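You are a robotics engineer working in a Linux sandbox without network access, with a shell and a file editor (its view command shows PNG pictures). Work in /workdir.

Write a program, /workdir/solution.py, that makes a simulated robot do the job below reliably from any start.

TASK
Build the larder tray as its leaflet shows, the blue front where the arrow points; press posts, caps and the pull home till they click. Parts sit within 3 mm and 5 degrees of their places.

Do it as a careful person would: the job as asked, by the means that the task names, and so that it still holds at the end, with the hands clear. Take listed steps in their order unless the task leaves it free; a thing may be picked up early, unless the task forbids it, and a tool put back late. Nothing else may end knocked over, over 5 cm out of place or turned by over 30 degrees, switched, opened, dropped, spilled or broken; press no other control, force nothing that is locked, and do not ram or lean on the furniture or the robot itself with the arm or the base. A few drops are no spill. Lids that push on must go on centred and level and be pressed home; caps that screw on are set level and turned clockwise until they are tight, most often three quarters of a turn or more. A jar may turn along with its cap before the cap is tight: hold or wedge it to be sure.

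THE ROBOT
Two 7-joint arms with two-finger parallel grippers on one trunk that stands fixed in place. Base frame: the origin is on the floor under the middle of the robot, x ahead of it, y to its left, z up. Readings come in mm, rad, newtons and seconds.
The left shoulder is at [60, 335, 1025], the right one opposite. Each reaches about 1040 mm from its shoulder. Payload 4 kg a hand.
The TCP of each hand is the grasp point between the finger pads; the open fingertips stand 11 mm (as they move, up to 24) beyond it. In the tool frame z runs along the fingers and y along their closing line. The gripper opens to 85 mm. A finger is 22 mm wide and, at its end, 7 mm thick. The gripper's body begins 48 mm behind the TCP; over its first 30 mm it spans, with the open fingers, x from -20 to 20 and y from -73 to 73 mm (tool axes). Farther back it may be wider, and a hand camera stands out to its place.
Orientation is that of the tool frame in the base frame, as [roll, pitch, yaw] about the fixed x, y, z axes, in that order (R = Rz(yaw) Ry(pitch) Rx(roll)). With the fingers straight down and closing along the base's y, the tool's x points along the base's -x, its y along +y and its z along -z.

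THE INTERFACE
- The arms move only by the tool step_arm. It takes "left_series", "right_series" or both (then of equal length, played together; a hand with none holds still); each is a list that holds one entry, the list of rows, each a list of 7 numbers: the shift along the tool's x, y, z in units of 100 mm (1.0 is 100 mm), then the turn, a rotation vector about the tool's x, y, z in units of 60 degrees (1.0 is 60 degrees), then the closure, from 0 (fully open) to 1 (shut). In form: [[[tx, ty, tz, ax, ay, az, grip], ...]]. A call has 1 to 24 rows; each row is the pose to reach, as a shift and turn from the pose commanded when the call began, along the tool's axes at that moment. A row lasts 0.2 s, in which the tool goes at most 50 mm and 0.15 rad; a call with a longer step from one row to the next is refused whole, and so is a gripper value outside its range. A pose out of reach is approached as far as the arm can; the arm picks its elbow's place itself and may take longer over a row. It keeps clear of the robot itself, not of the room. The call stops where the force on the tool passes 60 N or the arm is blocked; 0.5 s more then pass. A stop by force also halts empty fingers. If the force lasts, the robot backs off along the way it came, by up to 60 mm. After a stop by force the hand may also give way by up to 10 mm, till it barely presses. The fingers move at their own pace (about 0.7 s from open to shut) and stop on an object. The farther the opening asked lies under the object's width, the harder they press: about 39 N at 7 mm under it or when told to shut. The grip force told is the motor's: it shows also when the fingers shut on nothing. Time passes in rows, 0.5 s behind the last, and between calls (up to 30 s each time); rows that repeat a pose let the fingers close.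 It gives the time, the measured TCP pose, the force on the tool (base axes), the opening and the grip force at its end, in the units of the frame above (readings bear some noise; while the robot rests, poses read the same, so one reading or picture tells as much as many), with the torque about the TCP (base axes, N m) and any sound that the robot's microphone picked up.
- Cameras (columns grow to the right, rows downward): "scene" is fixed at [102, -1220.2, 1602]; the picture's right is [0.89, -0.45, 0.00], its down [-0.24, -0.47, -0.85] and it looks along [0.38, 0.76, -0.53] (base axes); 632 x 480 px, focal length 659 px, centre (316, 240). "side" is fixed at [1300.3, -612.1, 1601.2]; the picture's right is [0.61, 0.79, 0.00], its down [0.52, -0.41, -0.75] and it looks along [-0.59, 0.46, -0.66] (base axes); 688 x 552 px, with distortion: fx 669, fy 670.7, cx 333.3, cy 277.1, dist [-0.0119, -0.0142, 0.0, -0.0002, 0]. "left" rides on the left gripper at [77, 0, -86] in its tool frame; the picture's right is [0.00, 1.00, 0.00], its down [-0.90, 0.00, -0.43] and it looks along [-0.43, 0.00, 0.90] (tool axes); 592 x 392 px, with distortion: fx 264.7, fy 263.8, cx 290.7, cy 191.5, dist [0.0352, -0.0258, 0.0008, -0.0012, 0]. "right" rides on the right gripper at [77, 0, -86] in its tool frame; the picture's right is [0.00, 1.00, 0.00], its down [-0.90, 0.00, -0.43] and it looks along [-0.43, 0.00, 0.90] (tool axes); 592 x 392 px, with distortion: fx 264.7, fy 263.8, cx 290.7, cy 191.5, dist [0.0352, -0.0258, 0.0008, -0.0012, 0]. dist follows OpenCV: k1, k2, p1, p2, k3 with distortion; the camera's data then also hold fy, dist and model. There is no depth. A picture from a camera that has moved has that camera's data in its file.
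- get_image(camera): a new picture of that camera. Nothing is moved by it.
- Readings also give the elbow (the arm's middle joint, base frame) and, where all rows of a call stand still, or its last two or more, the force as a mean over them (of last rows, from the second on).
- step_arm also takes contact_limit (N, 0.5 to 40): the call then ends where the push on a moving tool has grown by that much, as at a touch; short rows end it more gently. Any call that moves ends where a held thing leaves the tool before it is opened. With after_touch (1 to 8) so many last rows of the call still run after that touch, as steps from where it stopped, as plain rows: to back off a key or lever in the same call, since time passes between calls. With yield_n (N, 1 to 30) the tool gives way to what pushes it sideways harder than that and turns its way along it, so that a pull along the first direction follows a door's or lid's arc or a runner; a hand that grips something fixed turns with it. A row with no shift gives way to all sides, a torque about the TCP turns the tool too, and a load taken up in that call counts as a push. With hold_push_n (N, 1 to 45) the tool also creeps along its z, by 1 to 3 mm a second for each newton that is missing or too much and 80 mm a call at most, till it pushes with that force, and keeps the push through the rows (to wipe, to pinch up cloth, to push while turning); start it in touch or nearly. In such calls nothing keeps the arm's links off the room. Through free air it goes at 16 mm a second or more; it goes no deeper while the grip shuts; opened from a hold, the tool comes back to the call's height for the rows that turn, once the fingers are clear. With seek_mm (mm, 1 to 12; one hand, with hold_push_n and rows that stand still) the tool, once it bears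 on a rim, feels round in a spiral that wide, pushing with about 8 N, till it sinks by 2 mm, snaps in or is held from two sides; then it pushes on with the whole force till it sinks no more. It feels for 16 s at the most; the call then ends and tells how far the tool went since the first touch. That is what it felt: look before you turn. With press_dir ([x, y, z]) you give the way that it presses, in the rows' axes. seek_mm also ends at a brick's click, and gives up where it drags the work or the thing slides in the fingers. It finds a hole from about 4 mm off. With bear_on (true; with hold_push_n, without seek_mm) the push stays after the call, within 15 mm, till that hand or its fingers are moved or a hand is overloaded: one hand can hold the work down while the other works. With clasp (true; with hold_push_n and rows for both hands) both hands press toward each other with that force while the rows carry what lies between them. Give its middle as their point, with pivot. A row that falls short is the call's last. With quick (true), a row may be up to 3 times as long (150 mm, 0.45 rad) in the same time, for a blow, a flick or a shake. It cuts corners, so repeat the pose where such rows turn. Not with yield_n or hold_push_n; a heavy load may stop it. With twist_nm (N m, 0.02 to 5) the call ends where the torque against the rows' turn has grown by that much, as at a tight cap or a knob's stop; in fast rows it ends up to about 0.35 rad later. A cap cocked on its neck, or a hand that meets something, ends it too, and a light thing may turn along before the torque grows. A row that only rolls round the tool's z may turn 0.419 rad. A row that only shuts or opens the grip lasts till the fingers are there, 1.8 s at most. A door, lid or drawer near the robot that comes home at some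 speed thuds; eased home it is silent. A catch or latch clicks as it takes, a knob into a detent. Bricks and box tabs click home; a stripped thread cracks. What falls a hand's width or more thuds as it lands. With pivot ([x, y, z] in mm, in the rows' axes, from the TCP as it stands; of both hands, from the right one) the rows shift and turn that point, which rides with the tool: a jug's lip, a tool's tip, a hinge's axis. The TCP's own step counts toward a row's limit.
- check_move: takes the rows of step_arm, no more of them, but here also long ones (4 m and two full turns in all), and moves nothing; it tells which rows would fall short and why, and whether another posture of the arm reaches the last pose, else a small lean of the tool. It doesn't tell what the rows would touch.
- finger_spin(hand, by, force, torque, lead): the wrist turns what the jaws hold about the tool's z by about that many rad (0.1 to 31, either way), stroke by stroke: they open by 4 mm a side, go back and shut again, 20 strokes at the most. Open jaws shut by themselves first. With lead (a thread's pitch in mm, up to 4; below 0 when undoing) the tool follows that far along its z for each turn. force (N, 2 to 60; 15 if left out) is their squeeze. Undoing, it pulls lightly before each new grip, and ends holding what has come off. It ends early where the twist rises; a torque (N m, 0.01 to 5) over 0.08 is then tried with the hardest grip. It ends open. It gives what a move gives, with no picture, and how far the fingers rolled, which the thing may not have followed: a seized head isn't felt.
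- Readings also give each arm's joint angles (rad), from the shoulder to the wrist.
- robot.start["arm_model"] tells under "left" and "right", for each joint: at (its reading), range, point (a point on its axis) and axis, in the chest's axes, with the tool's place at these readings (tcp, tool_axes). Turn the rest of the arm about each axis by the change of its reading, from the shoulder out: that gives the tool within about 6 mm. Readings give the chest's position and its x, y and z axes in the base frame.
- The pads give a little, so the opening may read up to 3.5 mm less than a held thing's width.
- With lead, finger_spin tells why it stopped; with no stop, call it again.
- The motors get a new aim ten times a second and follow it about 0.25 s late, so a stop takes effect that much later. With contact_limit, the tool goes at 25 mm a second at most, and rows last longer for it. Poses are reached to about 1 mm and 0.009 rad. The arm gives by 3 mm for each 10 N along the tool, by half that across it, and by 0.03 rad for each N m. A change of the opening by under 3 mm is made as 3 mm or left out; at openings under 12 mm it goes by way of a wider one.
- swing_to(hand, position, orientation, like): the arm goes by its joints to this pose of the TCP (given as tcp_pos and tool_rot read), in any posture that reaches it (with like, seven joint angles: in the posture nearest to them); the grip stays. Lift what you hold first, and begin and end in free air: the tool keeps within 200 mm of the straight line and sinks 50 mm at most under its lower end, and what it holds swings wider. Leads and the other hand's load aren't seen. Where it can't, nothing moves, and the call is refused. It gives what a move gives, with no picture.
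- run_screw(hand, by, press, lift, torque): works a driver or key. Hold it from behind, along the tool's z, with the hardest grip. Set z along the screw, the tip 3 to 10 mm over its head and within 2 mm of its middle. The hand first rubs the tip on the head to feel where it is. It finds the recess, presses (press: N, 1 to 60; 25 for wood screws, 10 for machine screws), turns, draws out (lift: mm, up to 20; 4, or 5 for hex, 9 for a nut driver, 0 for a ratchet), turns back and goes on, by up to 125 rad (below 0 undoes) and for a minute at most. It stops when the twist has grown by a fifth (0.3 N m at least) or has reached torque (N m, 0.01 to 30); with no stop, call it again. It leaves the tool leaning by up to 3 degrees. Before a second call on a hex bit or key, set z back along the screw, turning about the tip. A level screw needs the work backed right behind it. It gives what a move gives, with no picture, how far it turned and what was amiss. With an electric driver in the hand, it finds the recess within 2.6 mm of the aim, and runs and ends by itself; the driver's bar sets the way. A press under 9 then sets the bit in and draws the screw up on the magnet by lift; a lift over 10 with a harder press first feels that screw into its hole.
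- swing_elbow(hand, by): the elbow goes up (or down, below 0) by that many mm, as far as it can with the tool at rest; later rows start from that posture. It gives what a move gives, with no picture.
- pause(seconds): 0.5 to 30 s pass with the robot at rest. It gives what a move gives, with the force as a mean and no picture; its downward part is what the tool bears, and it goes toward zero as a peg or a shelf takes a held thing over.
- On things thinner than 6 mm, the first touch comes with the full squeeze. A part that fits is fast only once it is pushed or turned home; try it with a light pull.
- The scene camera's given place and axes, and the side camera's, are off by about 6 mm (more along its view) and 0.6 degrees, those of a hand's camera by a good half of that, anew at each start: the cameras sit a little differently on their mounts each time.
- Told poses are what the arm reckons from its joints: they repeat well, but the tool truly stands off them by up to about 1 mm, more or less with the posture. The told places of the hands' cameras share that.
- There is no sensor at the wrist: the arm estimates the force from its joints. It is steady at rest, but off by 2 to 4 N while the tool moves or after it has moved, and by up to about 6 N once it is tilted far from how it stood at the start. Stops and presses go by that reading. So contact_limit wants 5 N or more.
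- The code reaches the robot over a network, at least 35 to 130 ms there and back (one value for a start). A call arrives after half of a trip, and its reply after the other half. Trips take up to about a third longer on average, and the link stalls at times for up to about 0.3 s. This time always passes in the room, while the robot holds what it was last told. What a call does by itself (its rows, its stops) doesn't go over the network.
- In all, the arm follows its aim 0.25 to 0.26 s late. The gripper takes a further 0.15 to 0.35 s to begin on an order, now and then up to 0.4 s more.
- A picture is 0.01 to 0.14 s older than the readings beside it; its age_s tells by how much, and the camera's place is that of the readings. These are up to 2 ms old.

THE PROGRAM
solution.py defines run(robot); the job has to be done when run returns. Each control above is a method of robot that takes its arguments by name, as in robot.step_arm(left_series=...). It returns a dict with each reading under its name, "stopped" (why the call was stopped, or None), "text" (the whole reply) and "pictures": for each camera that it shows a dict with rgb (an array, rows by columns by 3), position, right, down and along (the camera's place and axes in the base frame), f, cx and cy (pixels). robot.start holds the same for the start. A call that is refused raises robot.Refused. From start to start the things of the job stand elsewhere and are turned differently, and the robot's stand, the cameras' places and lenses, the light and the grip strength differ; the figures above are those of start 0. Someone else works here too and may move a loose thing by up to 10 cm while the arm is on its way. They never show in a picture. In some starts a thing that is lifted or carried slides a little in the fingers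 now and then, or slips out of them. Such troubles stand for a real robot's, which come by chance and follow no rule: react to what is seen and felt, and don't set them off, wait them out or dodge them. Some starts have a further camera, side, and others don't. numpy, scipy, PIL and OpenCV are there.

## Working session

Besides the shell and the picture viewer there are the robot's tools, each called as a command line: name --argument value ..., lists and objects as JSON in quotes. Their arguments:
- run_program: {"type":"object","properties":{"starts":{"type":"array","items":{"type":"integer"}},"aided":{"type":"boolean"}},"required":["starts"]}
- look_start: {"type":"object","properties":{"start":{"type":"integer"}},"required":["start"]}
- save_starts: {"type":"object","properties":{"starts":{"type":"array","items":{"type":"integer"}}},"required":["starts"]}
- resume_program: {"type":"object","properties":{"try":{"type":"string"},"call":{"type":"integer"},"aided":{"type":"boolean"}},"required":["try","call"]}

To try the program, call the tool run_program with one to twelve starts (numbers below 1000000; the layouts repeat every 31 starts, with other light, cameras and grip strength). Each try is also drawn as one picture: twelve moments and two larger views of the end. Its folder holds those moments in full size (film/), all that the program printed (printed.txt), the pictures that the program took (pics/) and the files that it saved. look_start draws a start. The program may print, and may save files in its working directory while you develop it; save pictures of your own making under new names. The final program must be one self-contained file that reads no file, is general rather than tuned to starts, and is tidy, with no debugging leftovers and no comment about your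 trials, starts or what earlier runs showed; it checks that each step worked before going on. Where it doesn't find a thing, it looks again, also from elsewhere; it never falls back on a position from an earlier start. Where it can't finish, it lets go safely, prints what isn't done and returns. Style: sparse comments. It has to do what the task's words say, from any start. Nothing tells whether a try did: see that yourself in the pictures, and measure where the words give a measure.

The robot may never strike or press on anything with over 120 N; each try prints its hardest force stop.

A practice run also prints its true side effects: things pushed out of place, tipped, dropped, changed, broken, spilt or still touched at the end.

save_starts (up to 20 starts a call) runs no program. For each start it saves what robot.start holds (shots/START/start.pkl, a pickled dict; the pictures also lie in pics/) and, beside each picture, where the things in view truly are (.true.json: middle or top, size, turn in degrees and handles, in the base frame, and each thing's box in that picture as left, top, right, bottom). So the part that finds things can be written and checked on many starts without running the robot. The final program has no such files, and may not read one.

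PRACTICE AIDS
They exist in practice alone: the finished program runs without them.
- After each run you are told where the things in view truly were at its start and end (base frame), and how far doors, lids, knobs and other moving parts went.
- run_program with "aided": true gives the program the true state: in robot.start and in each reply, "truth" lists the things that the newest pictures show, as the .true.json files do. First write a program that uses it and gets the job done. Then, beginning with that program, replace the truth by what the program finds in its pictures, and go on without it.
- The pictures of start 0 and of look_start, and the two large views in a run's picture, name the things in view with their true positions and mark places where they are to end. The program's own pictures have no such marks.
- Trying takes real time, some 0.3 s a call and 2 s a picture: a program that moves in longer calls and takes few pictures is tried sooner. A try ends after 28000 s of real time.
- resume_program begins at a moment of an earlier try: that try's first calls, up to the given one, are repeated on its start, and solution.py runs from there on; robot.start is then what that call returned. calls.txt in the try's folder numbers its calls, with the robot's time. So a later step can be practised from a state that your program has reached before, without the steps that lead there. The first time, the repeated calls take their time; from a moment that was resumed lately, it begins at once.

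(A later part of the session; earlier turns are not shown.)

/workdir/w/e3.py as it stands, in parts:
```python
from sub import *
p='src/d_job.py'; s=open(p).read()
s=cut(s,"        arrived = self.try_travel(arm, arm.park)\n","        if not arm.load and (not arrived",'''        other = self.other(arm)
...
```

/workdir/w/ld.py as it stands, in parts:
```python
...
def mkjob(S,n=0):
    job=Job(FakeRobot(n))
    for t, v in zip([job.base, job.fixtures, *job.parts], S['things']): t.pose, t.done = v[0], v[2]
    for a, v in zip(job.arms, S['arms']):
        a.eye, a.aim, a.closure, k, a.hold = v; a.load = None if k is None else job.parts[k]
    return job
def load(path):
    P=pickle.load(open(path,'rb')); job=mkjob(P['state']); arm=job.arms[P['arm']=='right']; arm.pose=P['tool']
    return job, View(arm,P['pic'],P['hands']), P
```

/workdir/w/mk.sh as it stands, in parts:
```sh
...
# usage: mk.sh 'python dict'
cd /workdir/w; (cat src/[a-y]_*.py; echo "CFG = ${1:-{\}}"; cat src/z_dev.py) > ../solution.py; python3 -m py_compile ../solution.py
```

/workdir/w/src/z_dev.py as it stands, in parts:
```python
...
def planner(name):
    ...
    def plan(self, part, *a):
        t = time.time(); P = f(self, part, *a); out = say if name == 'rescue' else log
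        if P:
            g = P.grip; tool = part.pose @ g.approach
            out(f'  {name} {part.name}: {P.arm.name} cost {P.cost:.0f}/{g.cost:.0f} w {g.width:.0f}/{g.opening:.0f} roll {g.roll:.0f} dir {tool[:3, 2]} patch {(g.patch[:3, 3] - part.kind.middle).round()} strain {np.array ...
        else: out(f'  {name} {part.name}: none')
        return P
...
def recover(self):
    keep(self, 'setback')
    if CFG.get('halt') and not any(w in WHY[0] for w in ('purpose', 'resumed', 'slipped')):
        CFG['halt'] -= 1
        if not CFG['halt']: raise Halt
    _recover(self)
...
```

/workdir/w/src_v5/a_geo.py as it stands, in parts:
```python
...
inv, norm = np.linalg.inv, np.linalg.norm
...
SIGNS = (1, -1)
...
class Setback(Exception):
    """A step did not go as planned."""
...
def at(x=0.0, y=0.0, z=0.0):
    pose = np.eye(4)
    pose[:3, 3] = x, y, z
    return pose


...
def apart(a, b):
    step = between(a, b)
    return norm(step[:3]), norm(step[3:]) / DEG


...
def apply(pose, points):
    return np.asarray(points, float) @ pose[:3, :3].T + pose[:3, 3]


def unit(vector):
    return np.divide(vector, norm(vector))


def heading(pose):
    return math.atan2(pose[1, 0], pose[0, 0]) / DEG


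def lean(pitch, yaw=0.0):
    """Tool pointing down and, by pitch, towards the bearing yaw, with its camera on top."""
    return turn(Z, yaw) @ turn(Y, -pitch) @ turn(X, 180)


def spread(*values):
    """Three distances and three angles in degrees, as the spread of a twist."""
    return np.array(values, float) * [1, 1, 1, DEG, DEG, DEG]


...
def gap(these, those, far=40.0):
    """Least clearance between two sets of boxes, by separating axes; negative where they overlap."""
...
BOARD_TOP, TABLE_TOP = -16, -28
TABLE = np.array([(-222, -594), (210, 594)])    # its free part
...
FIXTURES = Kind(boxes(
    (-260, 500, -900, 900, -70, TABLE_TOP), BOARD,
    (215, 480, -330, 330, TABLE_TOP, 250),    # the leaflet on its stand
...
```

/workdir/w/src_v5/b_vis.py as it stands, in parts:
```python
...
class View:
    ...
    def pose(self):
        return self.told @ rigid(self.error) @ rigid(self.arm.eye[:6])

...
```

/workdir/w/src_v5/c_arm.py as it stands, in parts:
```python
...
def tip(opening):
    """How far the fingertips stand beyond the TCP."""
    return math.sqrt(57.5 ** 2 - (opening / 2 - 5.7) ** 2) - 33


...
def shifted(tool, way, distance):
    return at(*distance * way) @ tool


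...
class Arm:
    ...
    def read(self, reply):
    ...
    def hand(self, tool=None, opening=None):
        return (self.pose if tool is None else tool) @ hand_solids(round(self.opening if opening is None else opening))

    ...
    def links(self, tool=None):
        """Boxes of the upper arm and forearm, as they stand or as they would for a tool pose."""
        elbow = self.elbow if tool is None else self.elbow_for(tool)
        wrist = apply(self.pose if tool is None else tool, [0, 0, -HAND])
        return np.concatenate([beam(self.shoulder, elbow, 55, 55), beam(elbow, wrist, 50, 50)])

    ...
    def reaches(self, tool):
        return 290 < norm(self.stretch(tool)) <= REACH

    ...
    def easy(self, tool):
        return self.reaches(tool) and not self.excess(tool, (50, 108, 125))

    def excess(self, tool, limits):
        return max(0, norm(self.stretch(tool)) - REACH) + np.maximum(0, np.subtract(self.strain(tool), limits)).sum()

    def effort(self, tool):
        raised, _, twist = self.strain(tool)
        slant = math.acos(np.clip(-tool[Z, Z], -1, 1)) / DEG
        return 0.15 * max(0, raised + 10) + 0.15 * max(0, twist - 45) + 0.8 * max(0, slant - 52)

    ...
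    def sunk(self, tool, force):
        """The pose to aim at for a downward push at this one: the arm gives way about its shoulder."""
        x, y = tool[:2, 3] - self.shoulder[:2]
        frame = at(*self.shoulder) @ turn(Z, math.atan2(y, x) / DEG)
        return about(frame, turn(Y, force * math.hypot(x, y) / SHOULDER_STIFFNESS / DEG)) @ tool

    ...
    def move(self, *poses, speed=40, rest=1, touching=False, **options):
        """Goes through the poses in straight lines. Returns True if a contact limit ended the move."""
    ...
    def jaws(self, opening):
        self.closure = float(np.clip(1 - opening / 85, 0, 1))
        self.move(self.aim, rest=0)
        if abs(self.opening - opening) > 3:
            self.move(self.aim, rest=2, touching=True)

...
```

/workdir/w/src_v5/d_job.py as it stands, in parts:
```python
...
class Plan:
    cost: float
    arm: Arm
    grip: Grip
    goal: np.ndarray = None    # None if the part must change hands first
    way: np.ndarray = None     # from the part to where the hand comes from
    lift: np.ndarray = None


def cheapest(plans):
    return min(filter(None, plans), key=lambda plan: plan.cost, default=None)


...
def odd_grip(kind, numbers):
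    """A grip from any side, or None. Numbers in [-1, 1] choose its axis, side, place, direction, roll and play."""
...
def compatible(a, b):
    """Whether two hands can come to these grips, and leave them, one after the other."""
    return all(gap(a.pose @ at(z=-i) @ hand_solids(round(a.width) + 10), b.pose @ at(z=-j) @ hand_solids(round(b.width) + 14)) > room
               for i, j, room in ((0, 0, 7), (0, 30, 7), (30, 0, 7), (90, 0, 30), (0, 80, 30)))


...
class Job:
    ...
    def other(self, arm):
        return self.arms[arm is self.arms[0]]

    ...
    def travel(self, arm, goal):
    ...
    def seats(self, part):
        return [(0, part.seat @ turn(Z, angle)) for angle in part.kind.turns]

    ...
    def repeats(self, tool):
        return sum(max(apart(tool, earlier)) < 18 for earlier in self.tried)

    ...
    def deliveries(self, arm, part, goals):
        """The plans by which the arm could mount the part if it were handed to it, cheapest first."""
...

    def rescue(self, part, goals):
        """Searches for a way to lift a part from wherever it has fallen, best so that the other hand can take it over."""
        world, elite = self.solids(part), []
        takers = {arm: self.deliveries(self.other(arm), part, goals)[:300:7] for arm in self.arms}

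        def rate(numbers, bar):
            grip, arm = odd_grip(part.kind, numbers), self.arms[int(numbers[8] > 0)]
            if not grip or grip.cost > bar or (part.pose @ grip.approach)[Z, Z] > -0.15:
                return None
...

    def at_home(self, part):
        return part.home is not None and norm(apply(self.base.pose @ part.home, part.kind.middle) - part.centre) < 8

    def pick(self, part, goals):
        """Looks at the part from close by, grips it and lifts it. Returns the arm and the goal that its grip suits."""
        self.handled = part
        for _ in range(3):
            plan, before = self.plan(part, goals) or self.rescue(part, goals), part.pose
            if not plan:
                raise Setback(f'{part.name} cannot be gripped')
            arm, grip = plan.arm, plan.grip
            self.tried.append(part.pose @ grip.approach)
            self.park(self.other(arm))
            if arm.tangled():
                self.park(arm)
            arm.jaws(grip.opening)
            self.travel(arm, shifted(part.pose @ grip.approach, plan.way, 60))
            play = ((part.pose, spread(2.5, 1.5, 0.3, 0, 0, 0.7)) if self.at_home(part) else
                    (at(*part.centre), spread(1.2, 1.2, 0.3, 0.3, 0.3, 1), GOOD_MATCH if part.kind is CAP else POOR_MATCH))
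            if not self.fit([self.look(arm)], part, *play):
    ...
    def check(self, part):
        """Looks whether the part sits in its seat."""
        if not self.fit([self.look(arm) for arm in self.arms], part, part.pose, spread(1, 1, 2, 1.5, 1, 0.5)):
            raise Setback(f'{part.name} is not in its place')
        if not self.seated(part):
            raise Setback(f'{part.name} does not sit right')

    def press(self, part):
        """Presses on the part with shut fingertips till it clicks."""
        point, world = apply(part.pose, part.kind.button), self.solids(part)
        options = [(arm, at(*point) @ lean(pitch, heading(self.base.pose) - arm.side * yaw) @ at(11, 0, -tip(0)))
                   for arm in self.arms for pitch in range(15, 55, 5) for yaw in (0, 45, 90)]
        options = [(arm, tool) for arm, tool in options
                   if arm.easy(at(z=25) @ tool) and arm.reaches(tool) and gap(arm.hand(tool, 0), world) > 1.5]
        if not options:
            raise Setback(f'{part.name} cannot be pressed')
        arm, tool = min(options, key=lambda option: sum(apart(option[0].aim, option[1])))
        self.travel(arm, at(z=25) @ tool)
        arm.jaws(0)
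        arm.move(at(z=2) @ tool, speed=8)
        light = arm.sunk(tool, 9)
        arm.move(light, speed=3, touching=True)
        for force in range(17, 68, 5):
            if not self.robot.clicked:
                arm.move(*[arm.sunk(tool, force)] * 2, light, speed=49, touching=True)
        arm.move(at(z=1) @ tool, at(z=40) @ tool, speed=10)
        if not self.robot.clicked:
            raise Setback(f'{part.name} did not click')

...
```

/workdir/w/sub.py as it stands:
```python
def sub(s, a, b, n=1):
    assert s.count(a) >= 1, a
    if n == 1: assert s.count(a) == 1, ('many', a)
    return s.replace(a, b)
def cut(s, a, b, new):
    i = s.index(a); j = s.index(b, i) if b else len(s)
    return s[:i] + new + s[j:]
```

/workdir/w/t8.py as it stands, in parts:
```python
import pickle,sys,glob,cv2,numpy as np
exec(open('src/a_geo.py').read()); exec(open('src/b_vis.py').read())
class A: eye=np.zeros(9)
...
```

```bash
cd /workdir/w; cat > e4.py <<'EOF'
from sub import *
p='src/d_job.py'; s=open(p).read()
s=sub(s,'''    lift: np.ndarray = None

''','''    lift: np.ndarray = None
    drag: np.ndarray = None    # of the part, before it is gripped

''')
s=cut(s,'    def rescue(','    def at_home(','''    def fingertips(self, part, points):
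        """Yields the arms and poses that put shut fingertips on the first point and have room at the others too."""
        world = self.solids(part)
        for arm, pitch, yaw in itertools.product(self.arms, range(15, 55, 5), (0, 45, 90)):
            slant = lean(pitch, heading(self.base.pose) - arm.side * yaw) @ at(11, 0, -tip(0))
            tools = [at(*point) @ slant for point in points]
            if all(arm.easy(at(z=25) @ tool) and arm.reaches(tool) and gap(arm.hand(tool, 0), world) > 1.5 for tool in tools):
                yield arm, tools[0]

    def drag_line(self, part, drag):
        """The way of the part's top if it can be dragged so far and still rests on something, else None."""
        world, rise = self.solids(part), abs(part.pose[Z, :3])
        shifts = np.outer(np.linspace(0, 1, 2 + int(norm(drag) / 20)), drag)
        end = at(*drag - [0, 0, 3.5]) @ part.pose @ at(*part.kind.middle) @ np.diag([*part.kind.half, 1])
        halves = [end @ at(*0.6 * sign * axis) @ np.diag([*1 - 0.6 * axis, 1]) for axis in np.eye(3)[rise < 0.5] for sign in SIGNS]
        spot = apply(inv(self.base.pose), end[:3, 3])[:2]
        line = part.centre + [0, 0, part.kind.half[rise.argmax()] / rise.max()] + shifts
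        sound = (rise.max() > 0.95 and (spot > TABLE[0] + 25).all() and (spot < TABLE[1] - 25).all()
                 and all(gap(at(*shift + [0, 0, 2.5]) @ part.solids, world) > -1 for shift in shifts[1:])
                 and all(gap(half[None], world) < 0 for half in halves) and any(self.fingertips(part, line)))
        return line if sound else None

    def rescue(self, part, goals, reach=0):
        """Searches for a way to lift a part from wherever it has fallen, best so that the other hand can take it over.

        With a reach, the part may first be dragged by up to that distance.
        """
        world, elite = self.solids(part), []
        takers = {arm: self.deliveries(self.other(arm), part, goals)[:300:7] for arm in self.arms}
        draggable = functools.lru_cache(None)(lambda *drag: self.drag_line(part, np.array(drag)) is not None)

        def rate(numbers, bar):
            grip, arm = odd_grip(part.kind, numbers), self.arms[int(numbers[8] > 0)]
            if not grip or grip.cost > bar or (part.pose @ grip.approach)[Z, Z] > -0.15:
                return None
            drag = np.r_[3 * np.round(reach / 3 * numbers[11:] * abs(numbers[11:])), 0]
            tool, solids = at(*drag) @ part.pose @ grip.approach, at(*drag) @ part.solids
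            way, lift, back = -tool[:3, Z], unit([*0.6 * numbers[9:11] ** 3, 1]), tool @ at(z=-60)
            strain = sum(arm.excess(pose, (75, 112, 140)) for pose in (tool, back, shifted(tool, lift, 40)))
            cost = grip.cost + arm.effort(tool) + 30 * (1 - lift[Z]) + 40 * self.repeats(tool) + 3 * strain + 0.05 * norm(drag)
            if cost > bar:
                return None
            poses = [shifted(tool, way, mm) for mm in (0, 15, 35, 60)] + [at(z=mm) @ back for mm in (20, 50)]
            hands = [arm.hand(pose, grip.opening) for pose in poses]
            hands += [arm.hand(shifted(tool, lift, mm), grip.width + 2) for mm in (0, 12, 30, 55)]
            ample = 7 if reach else 4
            room = min(gap(np.concatenate(hands), world, ample), gap(arm.links(back), world, 20) - 13)
            graze = gap(np.concatenate([shifted(solids, lift, mm) for mm in (6, 14, 25, 40, 60)]), world, 0)
            sound = room > 0.6 and not strain
            cost += 3 * (ample - room) + 12 * max(0, 1.5 - room) - 4 * graze + 30 * (not sound)
            if cost > bar or reach and not draggable(*drag):
                return None
            cost += next((0.3 * plan.cost for plan in takers[arm] if compatible(grip, plan.grip)), 40)
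            return cost, numbers, sound and Plan(cost, arm, grip, None, way, lift, drag)

        samples = self.rng.uniform(-1, 1, (40000 if reach else 12000, 13))
        for size in np.geomspace(0.25, 0.03, 20 if reach else 10):
            for numbers in samples:
                rating = rate(numbers, elite[-1][0] if len(elite) == 40 else math.inf)
                elite = sorted(elite + [rating] * bool(rating), key=lambda rating: rating[0])[:40]
            if not elite:
                break
            parents = np.array([numbers for _, numbers, _ in elite])[self.rng.integers(len(elite), size=600)]
            samples = np.clip(parents + self.rng.normal(size=parents.shape) * size * (self.rng.random(parents.shape) < 0.5), -1, 1)
        return cheapest(plan for _, _, plan in elite)

    def touch(self, part, points):
        """Brings shut fingertips to just above the first point; returns the arm and its pose on that point."""
        options = list(self.fingertips(part, points))
        if not options:
            raise Setback(f'no fingertip can reach {part.name}')
        arm, tool = min(options, key=lambda option: sum(apart(option[0].aim, option[1])))
        arm.jaws(0)
        self.travel(arm, at(z=25) @ tool)
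        arm.move(at(z=2) @ tool, speed=8)
        return arm, tool

    def drag_clear(self, part, goals):
        """Draws a part that lies flat to where it can be gripped, with a fingertip on its top."""
        plan = self.rescue(part, goals, 150)
        if not plan:
            raise Setback(f'{part.name} cannot be gripped')
        arm, tool = self.touch(part, self.drag_line(part, plan.drag))
        end = at(*plan.drag) @ tool
        arm.move(arm.sunk(tool, 8), speed=3, touching=True)
        arm.move(arm.sunk(end, 8), speed=6, touching=True)
        arm.move(at(z=1) @ end, at(z=40) @ end, speed=10)
        part.pose = at(*plan.drag) @ part.pose

''')
s=sub(s,'''            if not plan:
                raise Setback(f'{part.name} cannot be gripped')
            arm, grip = plan.arm''','''            if not plan:
                self.drag_clear(part, goals)
                raise Setback(f'{part.name} had to be drawn clear')
            arm, grip = plan.arm''')
s=cut(s,"        point, world = apply(part.pose, part.kind.button), self.solids(part)\n","        light = arm.sunk(tool, 9)","        arm, tool = self.touch(part, [apply(part.pose, part.kind.button)])\n")
s=sub(s,"part.pose, spread(1, 1, 2, 1.5, 1, 0.5)):","part.pose, spread(1, 1, 2, 1.5, 1, 0.5), 0.6):")
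open(p,'w').write(s)
p='src/a_geo.py'; s=open(p).read()
s=sub(s,"(-260, 500, -900, 900, -70, TABLE_TOP)","(-232, 500, -900, 900, -70, TABLE_TOP)")
open(p,'w').write(s)
p='src/z_dev.py'; s=open(p).read()
s=sub(s,"strain {np.array(P.arm.strain(tool)).round()} (","strain {np.array(P.arm.strain(tool)).round()} drag {P.drag} (")
s=sub(s,"('purpose', 'resumed', 'slipped')","('purpose', 'resumed', 'slipped', 'drawn clear')")
open(p,'w').write(s)
EOF
python3 e4.py; cat > t43.py <<'EOF'
exec(open('/workdir/w/ld.py').read())
def show(job,part):
    for a in job.arms: a.aim=a.pose=a.park
    t=time.time(); P=job.rescue(part,job.seats(part),150)
    if not P: return print('none',time.time()-t)
    g=P.grip; tool=at(*P.drag)@part.pose@g.approach
    print(P.arm.name,P.drag,f'cost {P.cost:.0f}/{g.cost:.0f} w {g.width} open {g.opening} roll {g.roll:.0f}',tool[:3,Z],(g.patch[:3,3]-part.kind.middle).round(),round(time.time()-t))
    part.pose=at(*P.drag)@part.pose; P=job.rescue(part,job.seats(part)); print('  then',P and (round(P.cost),round(P.grip.roll),P.arm.name))
job=mkjob(pickle.load(open('/workdir/runs/032_start1/s0635.pkl','rb'))); show(job,job.parts[10])
job=mkjob(pickle.load(open('/workdir/runs/030_start1007/s0653.pkl','rb'))); job.parts[8].pose=pickle.load(open('pane.pkl','rb')); show(job,job.parts[8])
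EOF
OMP_NUM_THREADS=1 python3 t43.py
```

```text
left [ 0. 75.  0.] cost 37/32 w 6.0 open 24 roll 37 [ 0.03 -0.79 -0.61] [28.  0. 38.] 27
  then (31, 38, 'left')
none 47.17832827568054
```

```bash
cd /workdir/w; ls; wc -l src/*.py; cat mk.sh; ls /workdir/runs | tail -5
```

```text
a.png
b.png
cal1.py
cal2.py
cal_006_start0_l.pkl
cal_006_start0_r.pkl
cal_009_start0_l.pkl
cal_009_start0_r.pkl
capfit.py
capposes.pkl
cfg.json
cols.pkl
dA.txt
drop.py
dropsA.pkl
dropsB.pkl
e1.py
e2.py
e3.py
e4.py
ex1.py
ex2.py
ex3.py
ex4.py
ex5.py
ex6.py
ex7.py
ex8.py
exp1.py
exp2.py
fA.png
fB.png
g0.png
g1.png
g10.png
g11.png
g12.png
g13.png
g14.png
g17.png
g2.png
g3.png
g4.png
g5.png
g6.png
g7.png
g8.png
g9.png
geo.py
kin.py
ld.py
lib0.py
m.png
meas.py
mk.sh
mont.py
o.jpg
o1.txt
o2.txt
p_find.py
p_grip.py
pane.pkl
show.py
src
src_v1
src_v2
src_v3
src_v4
src_v5
sub.py
t1.py
t10.py
t11.py
t12.py
t13.py
t14.py
t15.py
t2.py
t20.py
t21.py
t22.py
t23.py
t3.py
t30.py
t31.py
t32.py
t33.out
t33.py
t34.py
t35.py
t36.py
t37.out
t37.py
t38.out
t38.py
t39.py
t4.py
t40.py
t41.py
t42.py
t43.py
t5.py
t6.py
t7.py
t8.py
t9.py
tmp.jpg
tmp.png
vis0.py
   296 src/a_geo.py
   395 src/b_vis.py
   211 src/c_arm.py
   916 src/d_job.py
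   169 src/z_dev.py
  1987 total
#!/bin/bash
# usage: mk.sh 'python dict'
cd /workdir/w; (cat src/[a-y]_*.py; echo "CFG = ${1:-{\}}"; cat src/z_dev.py) > ../solution.py; python3 -m py_compile ../solution.py
028_start0
029_start1007
030_start1007
031_start2
032_start1
```

```bash
cd /workdir/w; cat src/d_job.py
```

```text
# ---------------------------------------------------------------- grips

HOVER = 14    # over the first gate, where a held part is measured
POOR_MATCH, GOOD_MATCH = 0.45, 0.72    # shares of a part's edges that are found where they should be
LOOKOUTS = [(-150, -330), (-150, -60), (20, -470), (160, 0), (140, -330), (-150, 300), (20, 470), (140, 330)]
PAD = np.array([(x, 0, -z) for x in np.linspace(-10, 10, 11) for z in np.r_[0.5:8, 9:37:2]])    # from the fingertip


@dataclass(eq=False)
class Grip:
    cost: float
    pose: np.ndarray     # of the tool in the part's frame
    patch: np.ndarray    # middle of the contact
    roll: float          # of the hand against the part, till the jaws have turned it
    width: float
    opening: float

    def __post_init__(self):
        self.approach = about(self.patch, turn(X, self.roll)) @ self.pose


@dataclass
class Plan:
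    cost: float
    arm: Arm
    grip: Grip
    goal: np.ndarray = None    # None if the part must change hands first
    way: np.ndarray = None     # from the part to where the hand comes from
    lift: np.ndarray = None
    drag: np.ndarray = None    # of the part, before it is gripped


def cheapest(plans):
    return min(filter(None, plans), key=lambda plan: plan.cost, default=None)


@functools.lru_cache(None)
def grip_pose(kind, pitch, depth):
    """Tool pose in the part's frame with the pads centred on it, and the middle of their contact."""
    length = tip(kind.thick)
    tool = at(0, 0, kind.top - depth + 11 * abs(math.sin(pitch * DEG))) @ lean(pitch) @ at(z=-length)
    pad = apply(tool, [(x, 0, length - z) for x in np.linspace(-11, 11, 12) for z in np.linspace(0, 37, 25)])
    patch = pad[(pad[:, Z] < kind.top) & (pad[:, Z] > kind.low[Z])].mean(0)
    return at(-patch[X]) @ tool, at(z=patch[Z])


@functools.lru_cache(None)
def grips(kind):
    """The grips from above with which a part can be mounted."""
    sides, found = [turn(Z, angle) for angle in ((0, 180) if len(kind.turns) < 4 else kind.turns)], []
    sides += [CAP_FLIP @ side for side in sides if kind is CAP]
    for pitch, depth, offset, side, roll in itertools.product(kind.pitches, kind.depths, kind.offsets, sides, kind.rolls):
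        tool, patch = side @ at(offset) @ np.array(grip_pose(kind, pitch, depth))
        cost = 0.3 * abs(pitch - 20) + 0.3 * abs(offset) + 26 * (1 - depth / kind.depths[0]) + 1.5 * abs(roll)
        found.append(Grip(cost, tool, patch, roll, kind.thick, kind.thick + 9 + 0.3 * abs(roll)))
    return found


def odd_grip(kind, numbers):
    """A grip from any side, or None. Numbers in [-1, 1] choose its axis, side, place, direction, roll and play."""
    axes = np.nonzero(kind.half < 31)[0]
    axis = axes[int((numbers[0] + 1) / 2.001 * len(axes))]
    point = kind.middle + numbers[2:5] * (kind.half + 1) * (np.arange(3) != axis)
    tips = at(*point) @ (turn(Z, 90), at(), turn(X, 90))[axis] @ turn(Z, 180 * (numbers[1] > 0)) @ turn(Y, 200 * numbers[5])
    width, roll = 2 * kind.half[axis], 65 * numbers[6] * abs(numbers[6])
    touch = np.all([within(apply(tips @ at(y=sign * (width / 2 - 1)), PAD), kind.solids) for sign in SIGNS], 0)
    areas = touch * np.where(PAD[:, Z] > -8, 2, 4)
    if areas.sum() < 60:
        return None
    patch = tips @ at(*np.average(PAD, 0, areas))
    lever = norm(patch[:3, 3] - kind.middle)
    cost = (2000 + 25 * lever) / areas.sum() + 0.1 * lever + abs(roll) * (0.5 if width < 7 else 1.2)
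    grip = Grip(cost, tips @ at(z=-tip(width)), patch, roll, width, round(width + 10 + 4 * numbers[7] + 0.2 * abs(roll)))
    hands = np.concatenate([grip.approach @ hand_solids(grip.opening), grip.pose @ hand_solids(round(width) + 4)])
    return grip if grip.opening <= 85 and gap(hands, kind.solids, 2) > 1.5 else None


def upright(kind, grip):
    """The grip on a part that looks alike several ways up, told so that it comes from above."""
    return replace(grip, pose=min((kind.turned(X, angle) @ grip.pose for angle in kind.tumbles), key=lambda pose: pose[Z, Z]))


def compatible(a, b):
    """Whether two hands can come to these grips, and leave them, one after the other."""
    return all(gap(a.pose @ at(z=-i) @ hand_solids(round(a.width) + 10), b.pose @ at(z=-j) @ hand_solids(round(b.width) + 14)) > room
               for i, j, room in ((0, 0, 7), (0, 30, 7), (30, 0, 7), (90, 0, 30), (0, 80, 30)))


def over_seat(arm, kind, seat, hold, height):
    """Tool pose that holds the part at a height over its seat, or None if that is out of reach.

    At the arm's full stretch a long part leans towards the robot, as far as its play allows.
    """
    engaged = np.clip(kind.gates[-1] - height, 0, kind.top)
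    for roll in np.arange(0, math.atan2(kind.play, max(engaged, 12)) / DEG + 0.01, 0.25):
        for sign in SIGNS:
            tool = at(z=height) @ seat @ about(at(z=engaged / 2), turn(X, sign * roll)) @ inv(hold)
            if arm.reaches(tool):
                return tool
    return None


def release_height(arm, kind, seat, hold, world):
    """How far down the hand can go with the part; a pane slides the rest of the way in its grooves."""
    for height in range(0, 66 if kind is PANE else 1, 3):
        tool = over_seat(arm, kind, seat, hold, height)
        if tool is not None and gap(arm.hand(tool, kind.thick + 9), world) > (5 if kind is PANE else 1.5):
            return height
    return None


def delivery_cost(arm, kind, seat, grip, world, room=6):
    if (seat @ grip)[Z, Z] > -0.3 or norm(arm.stretch(seat @ grip)) > REACH + 30:
        return math.inf
    hover = over_seat(arm, kind, seat, inv(grip), kind.gates[0] + HOVER + 10)
    height = release_height(arm, kind, seat, inv(grip), world) if hover is not None and arm.easy(hover) else None
    if height is None:
        return math.inf
    last = over_seat(arm, kind, seat, inv(grip), height)
    room = min(room, gap(arm.hand(last, kind.thick + 9), world))
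    return 0.5 * height + 3 * apart(seat @ grip, last)[1] + 2 * max(0, 6 - room) + arm.effort(last)


# ---------------------------------------------------------------- the job

class Job:
    def __init__(self, robot):
        self.robot = Link(robot)
        self.arms = [Arm(self.robot, 'left'), Arm(self.robot, 'right')]
        self.base = Thing('base', BASE)
        self.fixtures = Thing('fixtures', FIXTURES, ORANGE)
        self.parts = [Thing(*entry) for entry in LEAFLET]
        self.last_view = {}
        self.handled = None
        self.returning = False
        self.rng = np.random.default_rng(0)
        self.tried = []    # tool poses at which the present step has gripped already

    def other(self, arm):
        return self.arms[arm is self.arms[0]]

    def things(self, *without):
        return [t for t in (self.base, self.fixtures, *self.parts) if t.pose is not None and t not in without]

    def solids(self, *without):
        return np.concatenate([boxes((0, 1, 0, 1, 0, 1))] + [thing.solids for thing in self.things(*without)])

    # -------- moving

    def route(self, arm, goal):
        """Poses that lead to the goal clear of everything: straight, or up, across and down."""
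        other = self.other(arm)
        world, rival = self.solids(arm.load), np.concatenate([other.hand(), other.links()])

        def room(tool):
            body = arm.whole(tool)
            return min(gap(body, world), gap(body, rival) - 12)

        def leg(a, b, needed):
            poses = [arm.drawn_in(pose) for pose in steps(a, b, 13, 2.7)]
            return poses[2::3] + poses[-1:] if all(room(pose) > needed for pose in poses[::-1]) else None

        start = arm.aim
        tight = min(12, room(start) - 1), np.clip(gap(arm.body(goal), world) - 1, 1, 12)
        if room(arm.drawn_in(goal)) <= tight[1]:
            return None
        low = min(start[2, 3], goal[2, 3])
        for height in low + np.arange(0, 360, 20):
            a, b = (at(z=max(0, height - pose[2, 3])) @ pose for pose in (start, goal))
            across = room(arm.drawn_in(a)) > 12 and leg(a, b, 12)
            legs = across and [leg(start, a, tight[0]), across, leg(b, goal, tight[1])]
            if legs and all(legs):
                return legs[0][:len(legs[0]) * (height > start[2, 3])] + across + legs[2][:len(legs[2]) * (height > goal[2, 3])]
        return None

    def try_travel(self, arm, goal):
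        if max(apart(arm.aim, goal)) < 1:
            return True
        poses = self.route(arm, goal)
        if not poses or not arm.can_follow(poses):
            return False
        arm.move(*poses, speed=48)
        return True

    def travel(self, arm, goal):
        if self.try_travel(arm, goal):
            return
        for each in (self.other(arm), arm):
            if each is arm or not each.load:
                self.park(each)
                if self.try_travel(arm, goal):
                    return
        raise Setback(f'no free way for the {arm.name} arm')

    def park(self, arm):
        """Takes the arm out of the way and gives it its plain posture."""
        other = self.other(arm)
        for _ in range(2):
            arrived, rise = self.try_travel(arm, arm.park), at(z=max(0, arm.park[Z, 3] - arm.aim[Z, 3]))
            if arrived or any(self.try_travel(arm, arm.drawn_in(at(-back, arm.side * out) @ rise @ arm.aim))
                              for back, out in ((100, 150), (100, 0), (0, 0), (0, -100))):
                break
            self.try_travel(arm, arm.drawn_in(arm.aim @ at(z=-100)))
            if not other.load:
                self.try_travel(other, other.park)
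        else:
            raise Setback(f'the {arm.name} arm cannot withdraw')
        if not arm.load and (not arrived or abs(arm.joints[[2, 4, 6]]).max() > 0.9):
            arm.swing_home()

    # -------- looking

    def hands(self, arm):
        return np.concatenate([arm.hand()[:-1], self.other(arm).hand(), self.other(arm).links()])

    def look(self, arm):
        for _ in range(3):
            picture = self.robot('get_image', camera=arm.name)['pictures'][arm.name]
            if norm(picture['position'] - (arm.pose @ CAMERA)[:3, 3]) < 1.8:
                break
            arm.read(self.robot('pause', seconds=0.5))
        self.last_view[arm] = View(arm, picture, self.hands(arm))
        return self.last_view[arm]

    def overlook(self, point, distance):
        """A picture of the place from above, by the nearer hand if it can get there."""
        for arm in sorted(self.arms, key=lambda arm: norm(arm.shoulder - point)):
            self.park(self.other(arm))
            for pitch in (20, 35):
                if self.try_travel(arm, arm.drawn_in(aimed(point, distance, lean(pitch)))):
                    arm.open_wide()
                    return self.look(arm)
        raise Setback('no hand can look over the table')

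    def look_round(self, point, distance, part=None):
        """Pictures of a place from up to three sides."""
        arm = min(self.arms, key=lambda arm: norm(arm.shoulder - point))
        world, screens, options, views, rays = self.solids(), self.solids(part), [], [], []
        for bearing, roll, pitch in itertools.product((-50, -25, 0, 25, 50), (-35, -18, 0, 18, 35), (5, 25, 45, 60)):
            tool = aimed(point, distance, turn(Z, bearing) @ turn(X, roll) @ lean(pitch))
            eye = (tool @ CAMERA)[:3, 3]
            if arm.easy(tool) and gap(arm.hand(tool, 85), world) > 20:
                blind = hidden(eye, point + CUBE * [10, 10, 2] + [0, 0, 4], screens, 0).mean()
                options.append((tool, unit(eye - point), 300 * blind))

        def cost(option):
            tool, ray, blind = option
            alike = sum(max(0, 55 - math.acos(min(1, ray @ other)) / DEG) for other in rays)
            return arm.effort(tool) + 0.1 * apart(arm.aim, tool)[1] + 60 * abs(ray[Z] - 0.83) + alike + blind

        self.park(self.other(arm))
        if arm.tangled():
            self.park(arm)
        while options and len(views) < 3:
            options.sort(key=cost)
            tool, ray, _ = options.pop(0)
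            if self.try_travel(arm, tool):
                arm.open_wide()
                views.append(self.look(arm))
                rays.append(ray)
        return views

    def locate_cap(self, spot):
        """The pose of the cap that lies at the spot, or None."""
        views = self.look_round(spot, 160)
        if len(views) < 2:
            return None
        cap = Thing('cap', CAP, pose=guess_cap(views, spot, self.base.pose))
        share = adjust(views, [([cap], cap.pose, spread(2, 2, 2, 4, 4, 4))], self.solids, (2.5, 2, 1.5))[cap]
        drop = min(np.arange(-6, 6.1, 0.25), key=lambda z: abs(gap(at(z=-z) @ cap.solids, self.solids())))
        return right_way_up(views, at(z=-drop) @ cap.pose) if share > 0.55 and abs(drop) < 5 else None

    def loose_caps(self):
        """Looks over the table for the caps whose place is not known; returns those whose place then is."""
        caps = [part for part in self.parts if part.kind is CAP and not part.done]
        lost = [cap for cap in caps if cap.pose is None]
        for x, y in LOOKOUTS:
            if lost:
                view = self.overlook(apply(self.base.pose, [x, y, BOARD_TOP]), 330)
                for spot in grey_spots(view, self.base.pose, self.solids()):
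                    if lost and all(norm(cap.centre - spot) > 20 for cap in caps if cap not in lost):
                        lost[0].pose = self.locate_cap(spot)
                        lost = [cap for cap in caps if cap.pose is None]
        return [cap for cap in caps if cap not in lost]

    def settle(self, views, part):
        """Fits a roughly known part, trying it every way up; tells whether it is really there."""
        kind, fits = part.kind, []
        adjust(views, [self.tray()], self.solids, (4, 2))
        rough = part.pose
        for flip in (at(), *(kind.turned(axis, 180) for axis in (X, Y, Z))):
            part.pose = rough @ flip
            for sigma in (spread(3, 3, 3, 3, 3, 3), spread(1, 1, 1, 1, 1, 1)):
                sigma[3:] *= np.minimum(1, 50 / np.sqrt(kind.half @ kind.half - kind.half ** 2))
                frame = part.pose @ at(*kind.middle)
                search(views, part, self.solids(part), frame, sigma, 12)
                share = adjust(views, [([part], frame, 2 * sigma)], self.solids, (2.5, 2, 1.5))[part]
                if not fits:
                    slide(views, part, self.solids(part))
                    rough = part.pose
            fits.append((share, part.pose))
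        share, pose = max(fits, key=lambda fit: fit[0])
        floors = np.concatenate([self.base.solids, self.fixtures.solids[:2]])
        pose = at(z=min(3, -gap(pose @ kind.solids, floors, 0))) @ pose
        part.pose = max((pose @ kind.turned(X, angle) for angle in kind.tumbles), key=lambda pose: pose[Z, Z])
        if kind is CAP:
            part.pose = right_way_up(views, part.pose)
        return share > 0.55 and gap(part.solids, self.solids(part)) < 6

    def find_again(self, part):
< truncated lines 311-621 >
...ose @ plan.goal @ upright(part.kind, plan.grip).pose
        lifted = at(z=max(0, over[Z, 3] - arm.aim[Z, 3])) @ arm.aim
        if arm.can_follow([arm.drawn_in(pose) for pose in steps(lifted, over, 48, 8.2)], alone=True):
            return True
        self.park(arm)
        return False

    def meetings(self, giver, plans):
        """Yields the giver's pose and a plan for the other hand to take the part from it in the air, easiest first."""
        part, taker, world, options = giver.load, self.other(giver), self.solids(giver.load), []
        spots = self.rng.uniform([-120, -250, 170], [-40, 250, 260], (2500, 3))
        middles = self.base.pose @ rigid(np.c_[spots, Rotation.random(len(spots), self.rng).as_rotvec()])
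        for tool in middles @ inv(giver.hold @ at(*part.kind.middle)):
            if giver.easy(tool) and giver.easy(tool @ at(z=-90)) and gap(giver.whole(tool), world) > 25:
                first = giver.effort(tool) + np.dot(apart(giver.aim, tool), (0.03, 0.15))
                for plan in plans:
                    meet = tool @ giver.hold @ plan.grip.pose
                    if taker.easy(meet) and taker.easy(meet @ at(z=-80)):
                        options.append((first + plan.cost + taker.effort(meet) + 40 * self.repeats(meet), tool, meet, plan))
        for _, tool, meet, plan in sorted(options, key=lambda option: option[0]):
            before, after = taker.whole(meet @ at(z=-80)), giver.whole(tool @ at(z=-90))
            if min(gap(before, giver.links(tool)), gap(after, taker.links(meet)), gap(before, world),
                   gap(taker.links(meet), giver.whole(tool)), gap(giver.links(tool @ at(z=-90)), taker.whole(meet))) > 35:
                yield tool, plan

    def second_grips(self, giver, goals):
        """Plans for the other hand: in a grip for mounting the part, else in one that leaves room for such a grip."""
        part, taker, held = giver.load, self.other(giver), replace(giver.grip, pose=inv(giver.hold))
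        plans = (plan for plan in self.deliveries(taker, part, goals) if compatible(held, plan.grip))
        yield list(itertools.islice(plans, 40))
        later = self.deliveries(giver, part, goals)[:40]
        odd = (odd_grip(part.kind, numbers * (np.arange(8) != 6)) for numbers in self.rng.uniform(-1, 1, (5000, 8)))
        plans = (Plan(grip.cost, taker, grip) for grip in sorted(filter(None, odd), key=lambda grip: grip.cost)
                 if compatible(held, grip) and any(compatible(grip, plan.grip) for plan in later))
        yield list(itertools.islice(plans, 40))

    def meet(self, giver, goals):
        """Brings the hands face to face; returns the plan for the second one."""
        part, taker = giver.load, self.other(giver)
        self.park(taker)
        for plans in filter(None, self.second_grips(giver, goals)):
            for tool, plan in itertools.islice(self.meetings(giver, plans), 30):
                if self.try_travel(giver, tool) and self.try_travel(taker, part.pose @ plan.grip.pose @ at(z=-80)):
                    self.tried.append(part.pose @ plan.grip.pose)
                    if self.wrist_allows(plan, part):
                        return plan
        raise Setback(f'{part.name} cannot change hands')

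    def hand_over(self, giver, goals):
        """Passes the held part to the other hand. Returns that arm and the goal that its grip suits."""
        part, taker = giver.load, self.other(giver)
        for _ in range(3):
            plan, expected = self.meet(giver, goals), giver.hold
            taker.jaws(plan.grip.width + 14)
            self.measure(giver, afresh=True)
            if compatible(replace(giver.grip, pose=inv(giver.hold)), plan.grip) and max(apart(expected, giver.hold)) < 12:
                break
        else:
            raise Setback(f'{part.name} shifts in the fingers')
        tool = part.pose @ plan.grip.pose
        taker.move(tool @ at(z=-50), speed=15, rest=0)
        if taker.move(tool, speed=10, contact_limit=8) or not taker.take(part, upright(part.kind, plan.grip)):
            taker.move(tool @ at(z=-80), speed=15)
            raise Setback(f'the second hand missed {part.name}')
        giver.let_go(-giver.aim[:3, Z])
        giver.move(giver.aim @ at(z=-40), speed=20)
        return taker, plan.goal

    def bring(self, arm, goal, goals, gates):
        """Places the held part at the goal; without one, at whichever of the goals suits after a change of hands."""
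        for _ in range(3):
            if goal is None:
                arm, goal = self.hand_over(arm, goals)
        if goal is None:
            raise Setback(f'no grip suits {arm.load.name}')
        self.place(arm, goal, gates)

    def skirt(self, arm, goal):
        """Carries a small part round the tray, not across it: no hand could fetch it out of a compartment."""
        start, end = (apply(inv(self.base.pose) @ tool @ arm.hold, arm.load.kind.middle) for tool in (arm.aim, goal))
        corners = [np.array([x, y, end[Z]]) for x in (-135, 135) for y in (-195, 195)]
        ways = [np.array([start, *via, end]) for count in range(3) for via in itertools.permutations(corners, count)]
        inside = boxes((-85, 85, -145, 145, -99, 999))
        way = min(ways, key=lambda way: norm(np.diff(way, axis=0), axis=1).sum() + 100 * (way[:, X] > 100).sum()
                  + 1000 * sum(hidden(a, b[None], inside, 0)[0] for a, b in zip(way, way[1:])))
        for corner in way[1:-1]:
            self.try_travel(arm, arm.drawn_in(at(*self.base.pose[:3, :3] @ (corner - end)) @ goal))

    def height(self, part, goal):
        """How far the higher end of the part stands over the goal."""
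        ends = [(x, 0, 0) for x in (part.kind.low[X], part.kind.high[X])]
        return apply(inv(self.base.pose @ goal) @ part.pose, ends)[:, Z].max()

    def sway(self, part, goal, gate):
        """How far along a cross divider the notch that it meets stands off: the long divider may lean in its groove."""
        if part.kind is not CROSS or gate != CROSS.gates[1]:
            return 0
        mate = next(other for other in self.parts if other.kind is LONG)
        seat = mate.pose = self.base.pose @ mate.seat
        self.fit(list(self.last_view.values()), mate, seat @ at(z=2.5), spread(0.3, 0.2, 0.1, 6, 0, 0.1))
        sway = apply(inv(self.base.pose @ goal) @ mate.pose, [0, 0, gate])[X]
        mate.pose = seat
        return sway

    def place(self, arm, goal, gates):
        """Lowers the held part to the goal, seeing that it passes each gate, and lets go."""
        part, kind = arm.load, arm.load.kind

        def tool(height, x=0.0, y=0.0, skew=0.0):
            seat = self.base.pose @ goal @ at(x, y) @ turn(Z, skew / max(kind.high[X], 40) / DEG)
            pose = over_seat(arm, kind, seat, arm.hold, height)
            return arm.drawn_in(at(z=height) @ seat @ inv(arm.hold)) if pose is None else pose

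        def passed(gate):
            self.measure(arm)
            return self.height(part, goal) < gate - 1.8

        hover, lowest = max(gates, default=8) + HOVER, min(gates, default=8) - 5
        if kind in (CAP, PULL):
            self.skirt(arm, tool(hover))
        self.travel(arm, tool(hover))
        self.watch(arm, part, [tool(hover), tool(lowest)])
        for look in range(3):
            self.measure(arm, afresh=not look)
            distance, angle = apart(arm.aim, tool(hover))
            arm.move(tool(hover), speed=10)
            if distance < 2.5 and angle < 1:
                break
        for gate in gates:
            for attempt in range(8):
                x = self.sway(part, goal, gate) if attempt else 0
                if attempt:
                    arm.move(at(z=7) @ arm.aim, speed=4, rest=attempt == 3)
                if attempt == 3:
                    self.measure(arm, afresh=True)
                arm.move(tool(gate + 2, x), speed=8, rest=2)
                arm.move(tool(gate - 5, x), speed=1.5, touching=True)
                if passed(gate):
                    break
                if attempt:
                    sizes = np.linspace(0.5, 1.5 + 0.4 * attempt, 22)
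                    arm.move(*[tool(gate - 4.5, x + s * math.cos(k + attempt), s * math.sin(k + attempt), s * math.sin(0.45 * k))
                               for k, s in enumerate(sizes)], tool(gate - 4.5, x), touching=True)
                    if passed(gate):
                        break
            else:
                raise Setback(f'{part.name} does not go in')
        end = release_height(arm, kind, self.base.pose @ goal, arm.hold, self.solids(part))
        end = end or (-1 if kind is not PANE or end == 0 else lowest - 7)
        arm.move(*[tool(h) for h in np.linspace(lowest, end, 3 + int((lowest - end) / 5))], speed=8, touching=True)
        arm.let_go()
        part.pose = self.base.pose @ goal

    def homes(self, part):
        return [(0, part.home @ turn(Z, angle)) for angle in part.kind.turns]

    def put_back(self, arm):
        """Returns the held part to its holder."""
        part, grip = arm.load, inv(arm.hold)

        def cost(goal):
            seat = self.base.pose @ goal
            return 0.05 * apart(arm.aim, seat @ grip)[1] + delivery_cost(arm, part.kind, seat, grip, self.solids(part))

        goal = min((goal for _, goal in self.homes(part)), key=cost)
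        self.bring(arm, goal if cost(goal) < math.inf else None, self.homes(part), part.kind.holder)

    def set_down(self, arm):
        """Lowers the held part to the table beside the board and lets go."""
        spots = [self.base.pose @ at(x, 510 * arm.side, 120) for x in (-40, -120, 40)]
        spot = max(spots, key=lambda spot: gap(spot @ boxes((-30, 30, -30, 30, -140, 0)), self.solids(arm.load), 8))
        self.travel(arm, arm.drawn_in(at(*spot[:3, 3] - arm.load.centre) @ arm.aim))
        arm.move(arm.drawn_in(at(z=-160) @ arm.aim), speed=10, contact_limit=6)
        arm.let_go()

    def seated(self, part):
        if part.pose is None:
            return False
        distance, angle = min((apart(self.base.pose @ seat, part.pose) for _, seat in self.seats(part)), key=sum)
        unpressed = 2.3 * bool(part.kind.button)
        return distance < 2.2 + unpressed and angle < 4 + unpressed and self.height(part, part.seat) < 2 + unpressed

    def check(self, part):
        """Looks whether the part sits in its seat."""
        if not self.fit([self.look(arm) for arm in self.arms], part, part.pose, spread(1, 1, 2, 1.5, 1, 0.5), 0.6):
            raise Setback(f'{part.name} is not in its place')
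        if not self.seated(part):
            raise Setback(f'{part.name} does not sit right')

    def press(self, part):
        """Presses on the part with shut fingertips till it clicks."""
        arm, tool = self.touch(part, [apply(part.pose, part.kind.button)])
        light = arm.sunk(tool, 9)
        arm.move(light, speed=3, touching=True)
        for force in range(17, 68, 5):
            if not self.robot.clicked:
                arm.move(*[arm.sunk(tool, force)] * 2, light, speed=49, touching=True)
        arm.move(at(z=1) @ tool, at(z=40) @ tool, speed=10)
        if not self.robot.clicked:
            raise Setback(f'{part.name} did not click')

    # -------- the steps

    def regrip(self, cap):
        """Sets a cap down in a better place or position."""
        places = self.resting_places()
        self.bring(*self.pick(cap, places), places, ())
        spot, cap.pose = cap.centre, None
        cap.pose = self.locate_cap(spot)

    def clear_caps(self):
        """Moves the caps that no hand could take once the tray stands."""
        tray = self.base.pose @ boxes((-104, 104, -164, 164, 0, 110))
        world = np.concatenate([self.fixtures.solids, tray])
        for cap in self.loose_caps():
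            if not self.plan(cap, self.resting_places(), world) and self.plan(cap, self.resting_places()):
                self.regrip(cap)

    def choose_cap(self, part):
        """The caps are all alike: lets the one that is easiest to bring to this seat be the part."""
        for _ in range(4):
            plans = {cap: self.plan(cap, self.seats(part)) for cap in self.loose_caps()}
            if not plans:
                raise Setback(f'{part.name} was not found')
            if any(plans.values()):
                cap = min(filter(plans.get, plans), key=lambda cap: plans[cap].cost)
                part.pose, cap.pose = cap.pose, part.pose
                return
            self.regrip(max(plans, key=lambda cap: cap.pose[Z, Z]))
        raise Setback(f'{part.name} cannot be brought to its post')

    def mount(self, part):
        self.handled = part
        if not self.seated(part):
            if part.kind is CAP:
                self.choose_cap(part)
            arm, goal = self.pick(part, self.seats(part))
            self.robot.clicked = False
            self.bring(arm, goal, self.seats(part), part.kind.gates)
            part.seat = inv(self.base.pose) @ part.pose
            self.check(part)
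        if part.kind.button:
            if not self.robot.clicked:
                self.press(part)
            part.pose = self.base.pose @ part.seat
        part.done = True

    def recover(self):
        """Frees the hands and finds out where the part is now."""
        for arm in self.arms:
            if gap(arm.body(arm.pose), self.solids(arm.load)) < 15:
                arm.move(arm.drawn_in(shifted(arm.aim, upward(arm.aim), 30)), speed=10, contact_limit=15)
        for arm in self.arms:
            if arm.load and arm.load.home is not None and not self.returning:
                self.returning = True
                self.put_back(arm)
            elif arm.load:
                self.set_down(arm)
        self.returning = False
        if self.handled:
            self.find_again(self.handled)

    def persist(self, step, tries=8):
        """Tries a step till it works, and puts things in order after each setback."""
        self.handled, self.tried = None, []
        for attempt in range(tries):
            try:
                if attempt:
                    self.recover()
                return step()
            except Setback as setback:
                print(f'Setback: {setback}')
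        raise Setback('too many setbacks in one step')

    def build(self):
        self.calibrate()
        self.persist(self.sort_panels)
        self.persist(self.clear_caps)
        for part in self.parts:
            self.persist(functools.partial(self.mount, part))

    def withdraw(self, arm):
        if arm.load:
            self.set_down(arm)
        self.park(arm)


def run(robot):
    job = Job(robot)
    for step in (job.build, *(functools.partial(job.withdraw, arm) for arm in job.arms)):
        try:
            step()
        except Exception as error:
            print(f'Stopped: {error}')
    missing = [part.name for part in job.parts if not part.done]
    print(f'Not done: {", ".join(missing)}' if missing else 'The tray is built.')
```

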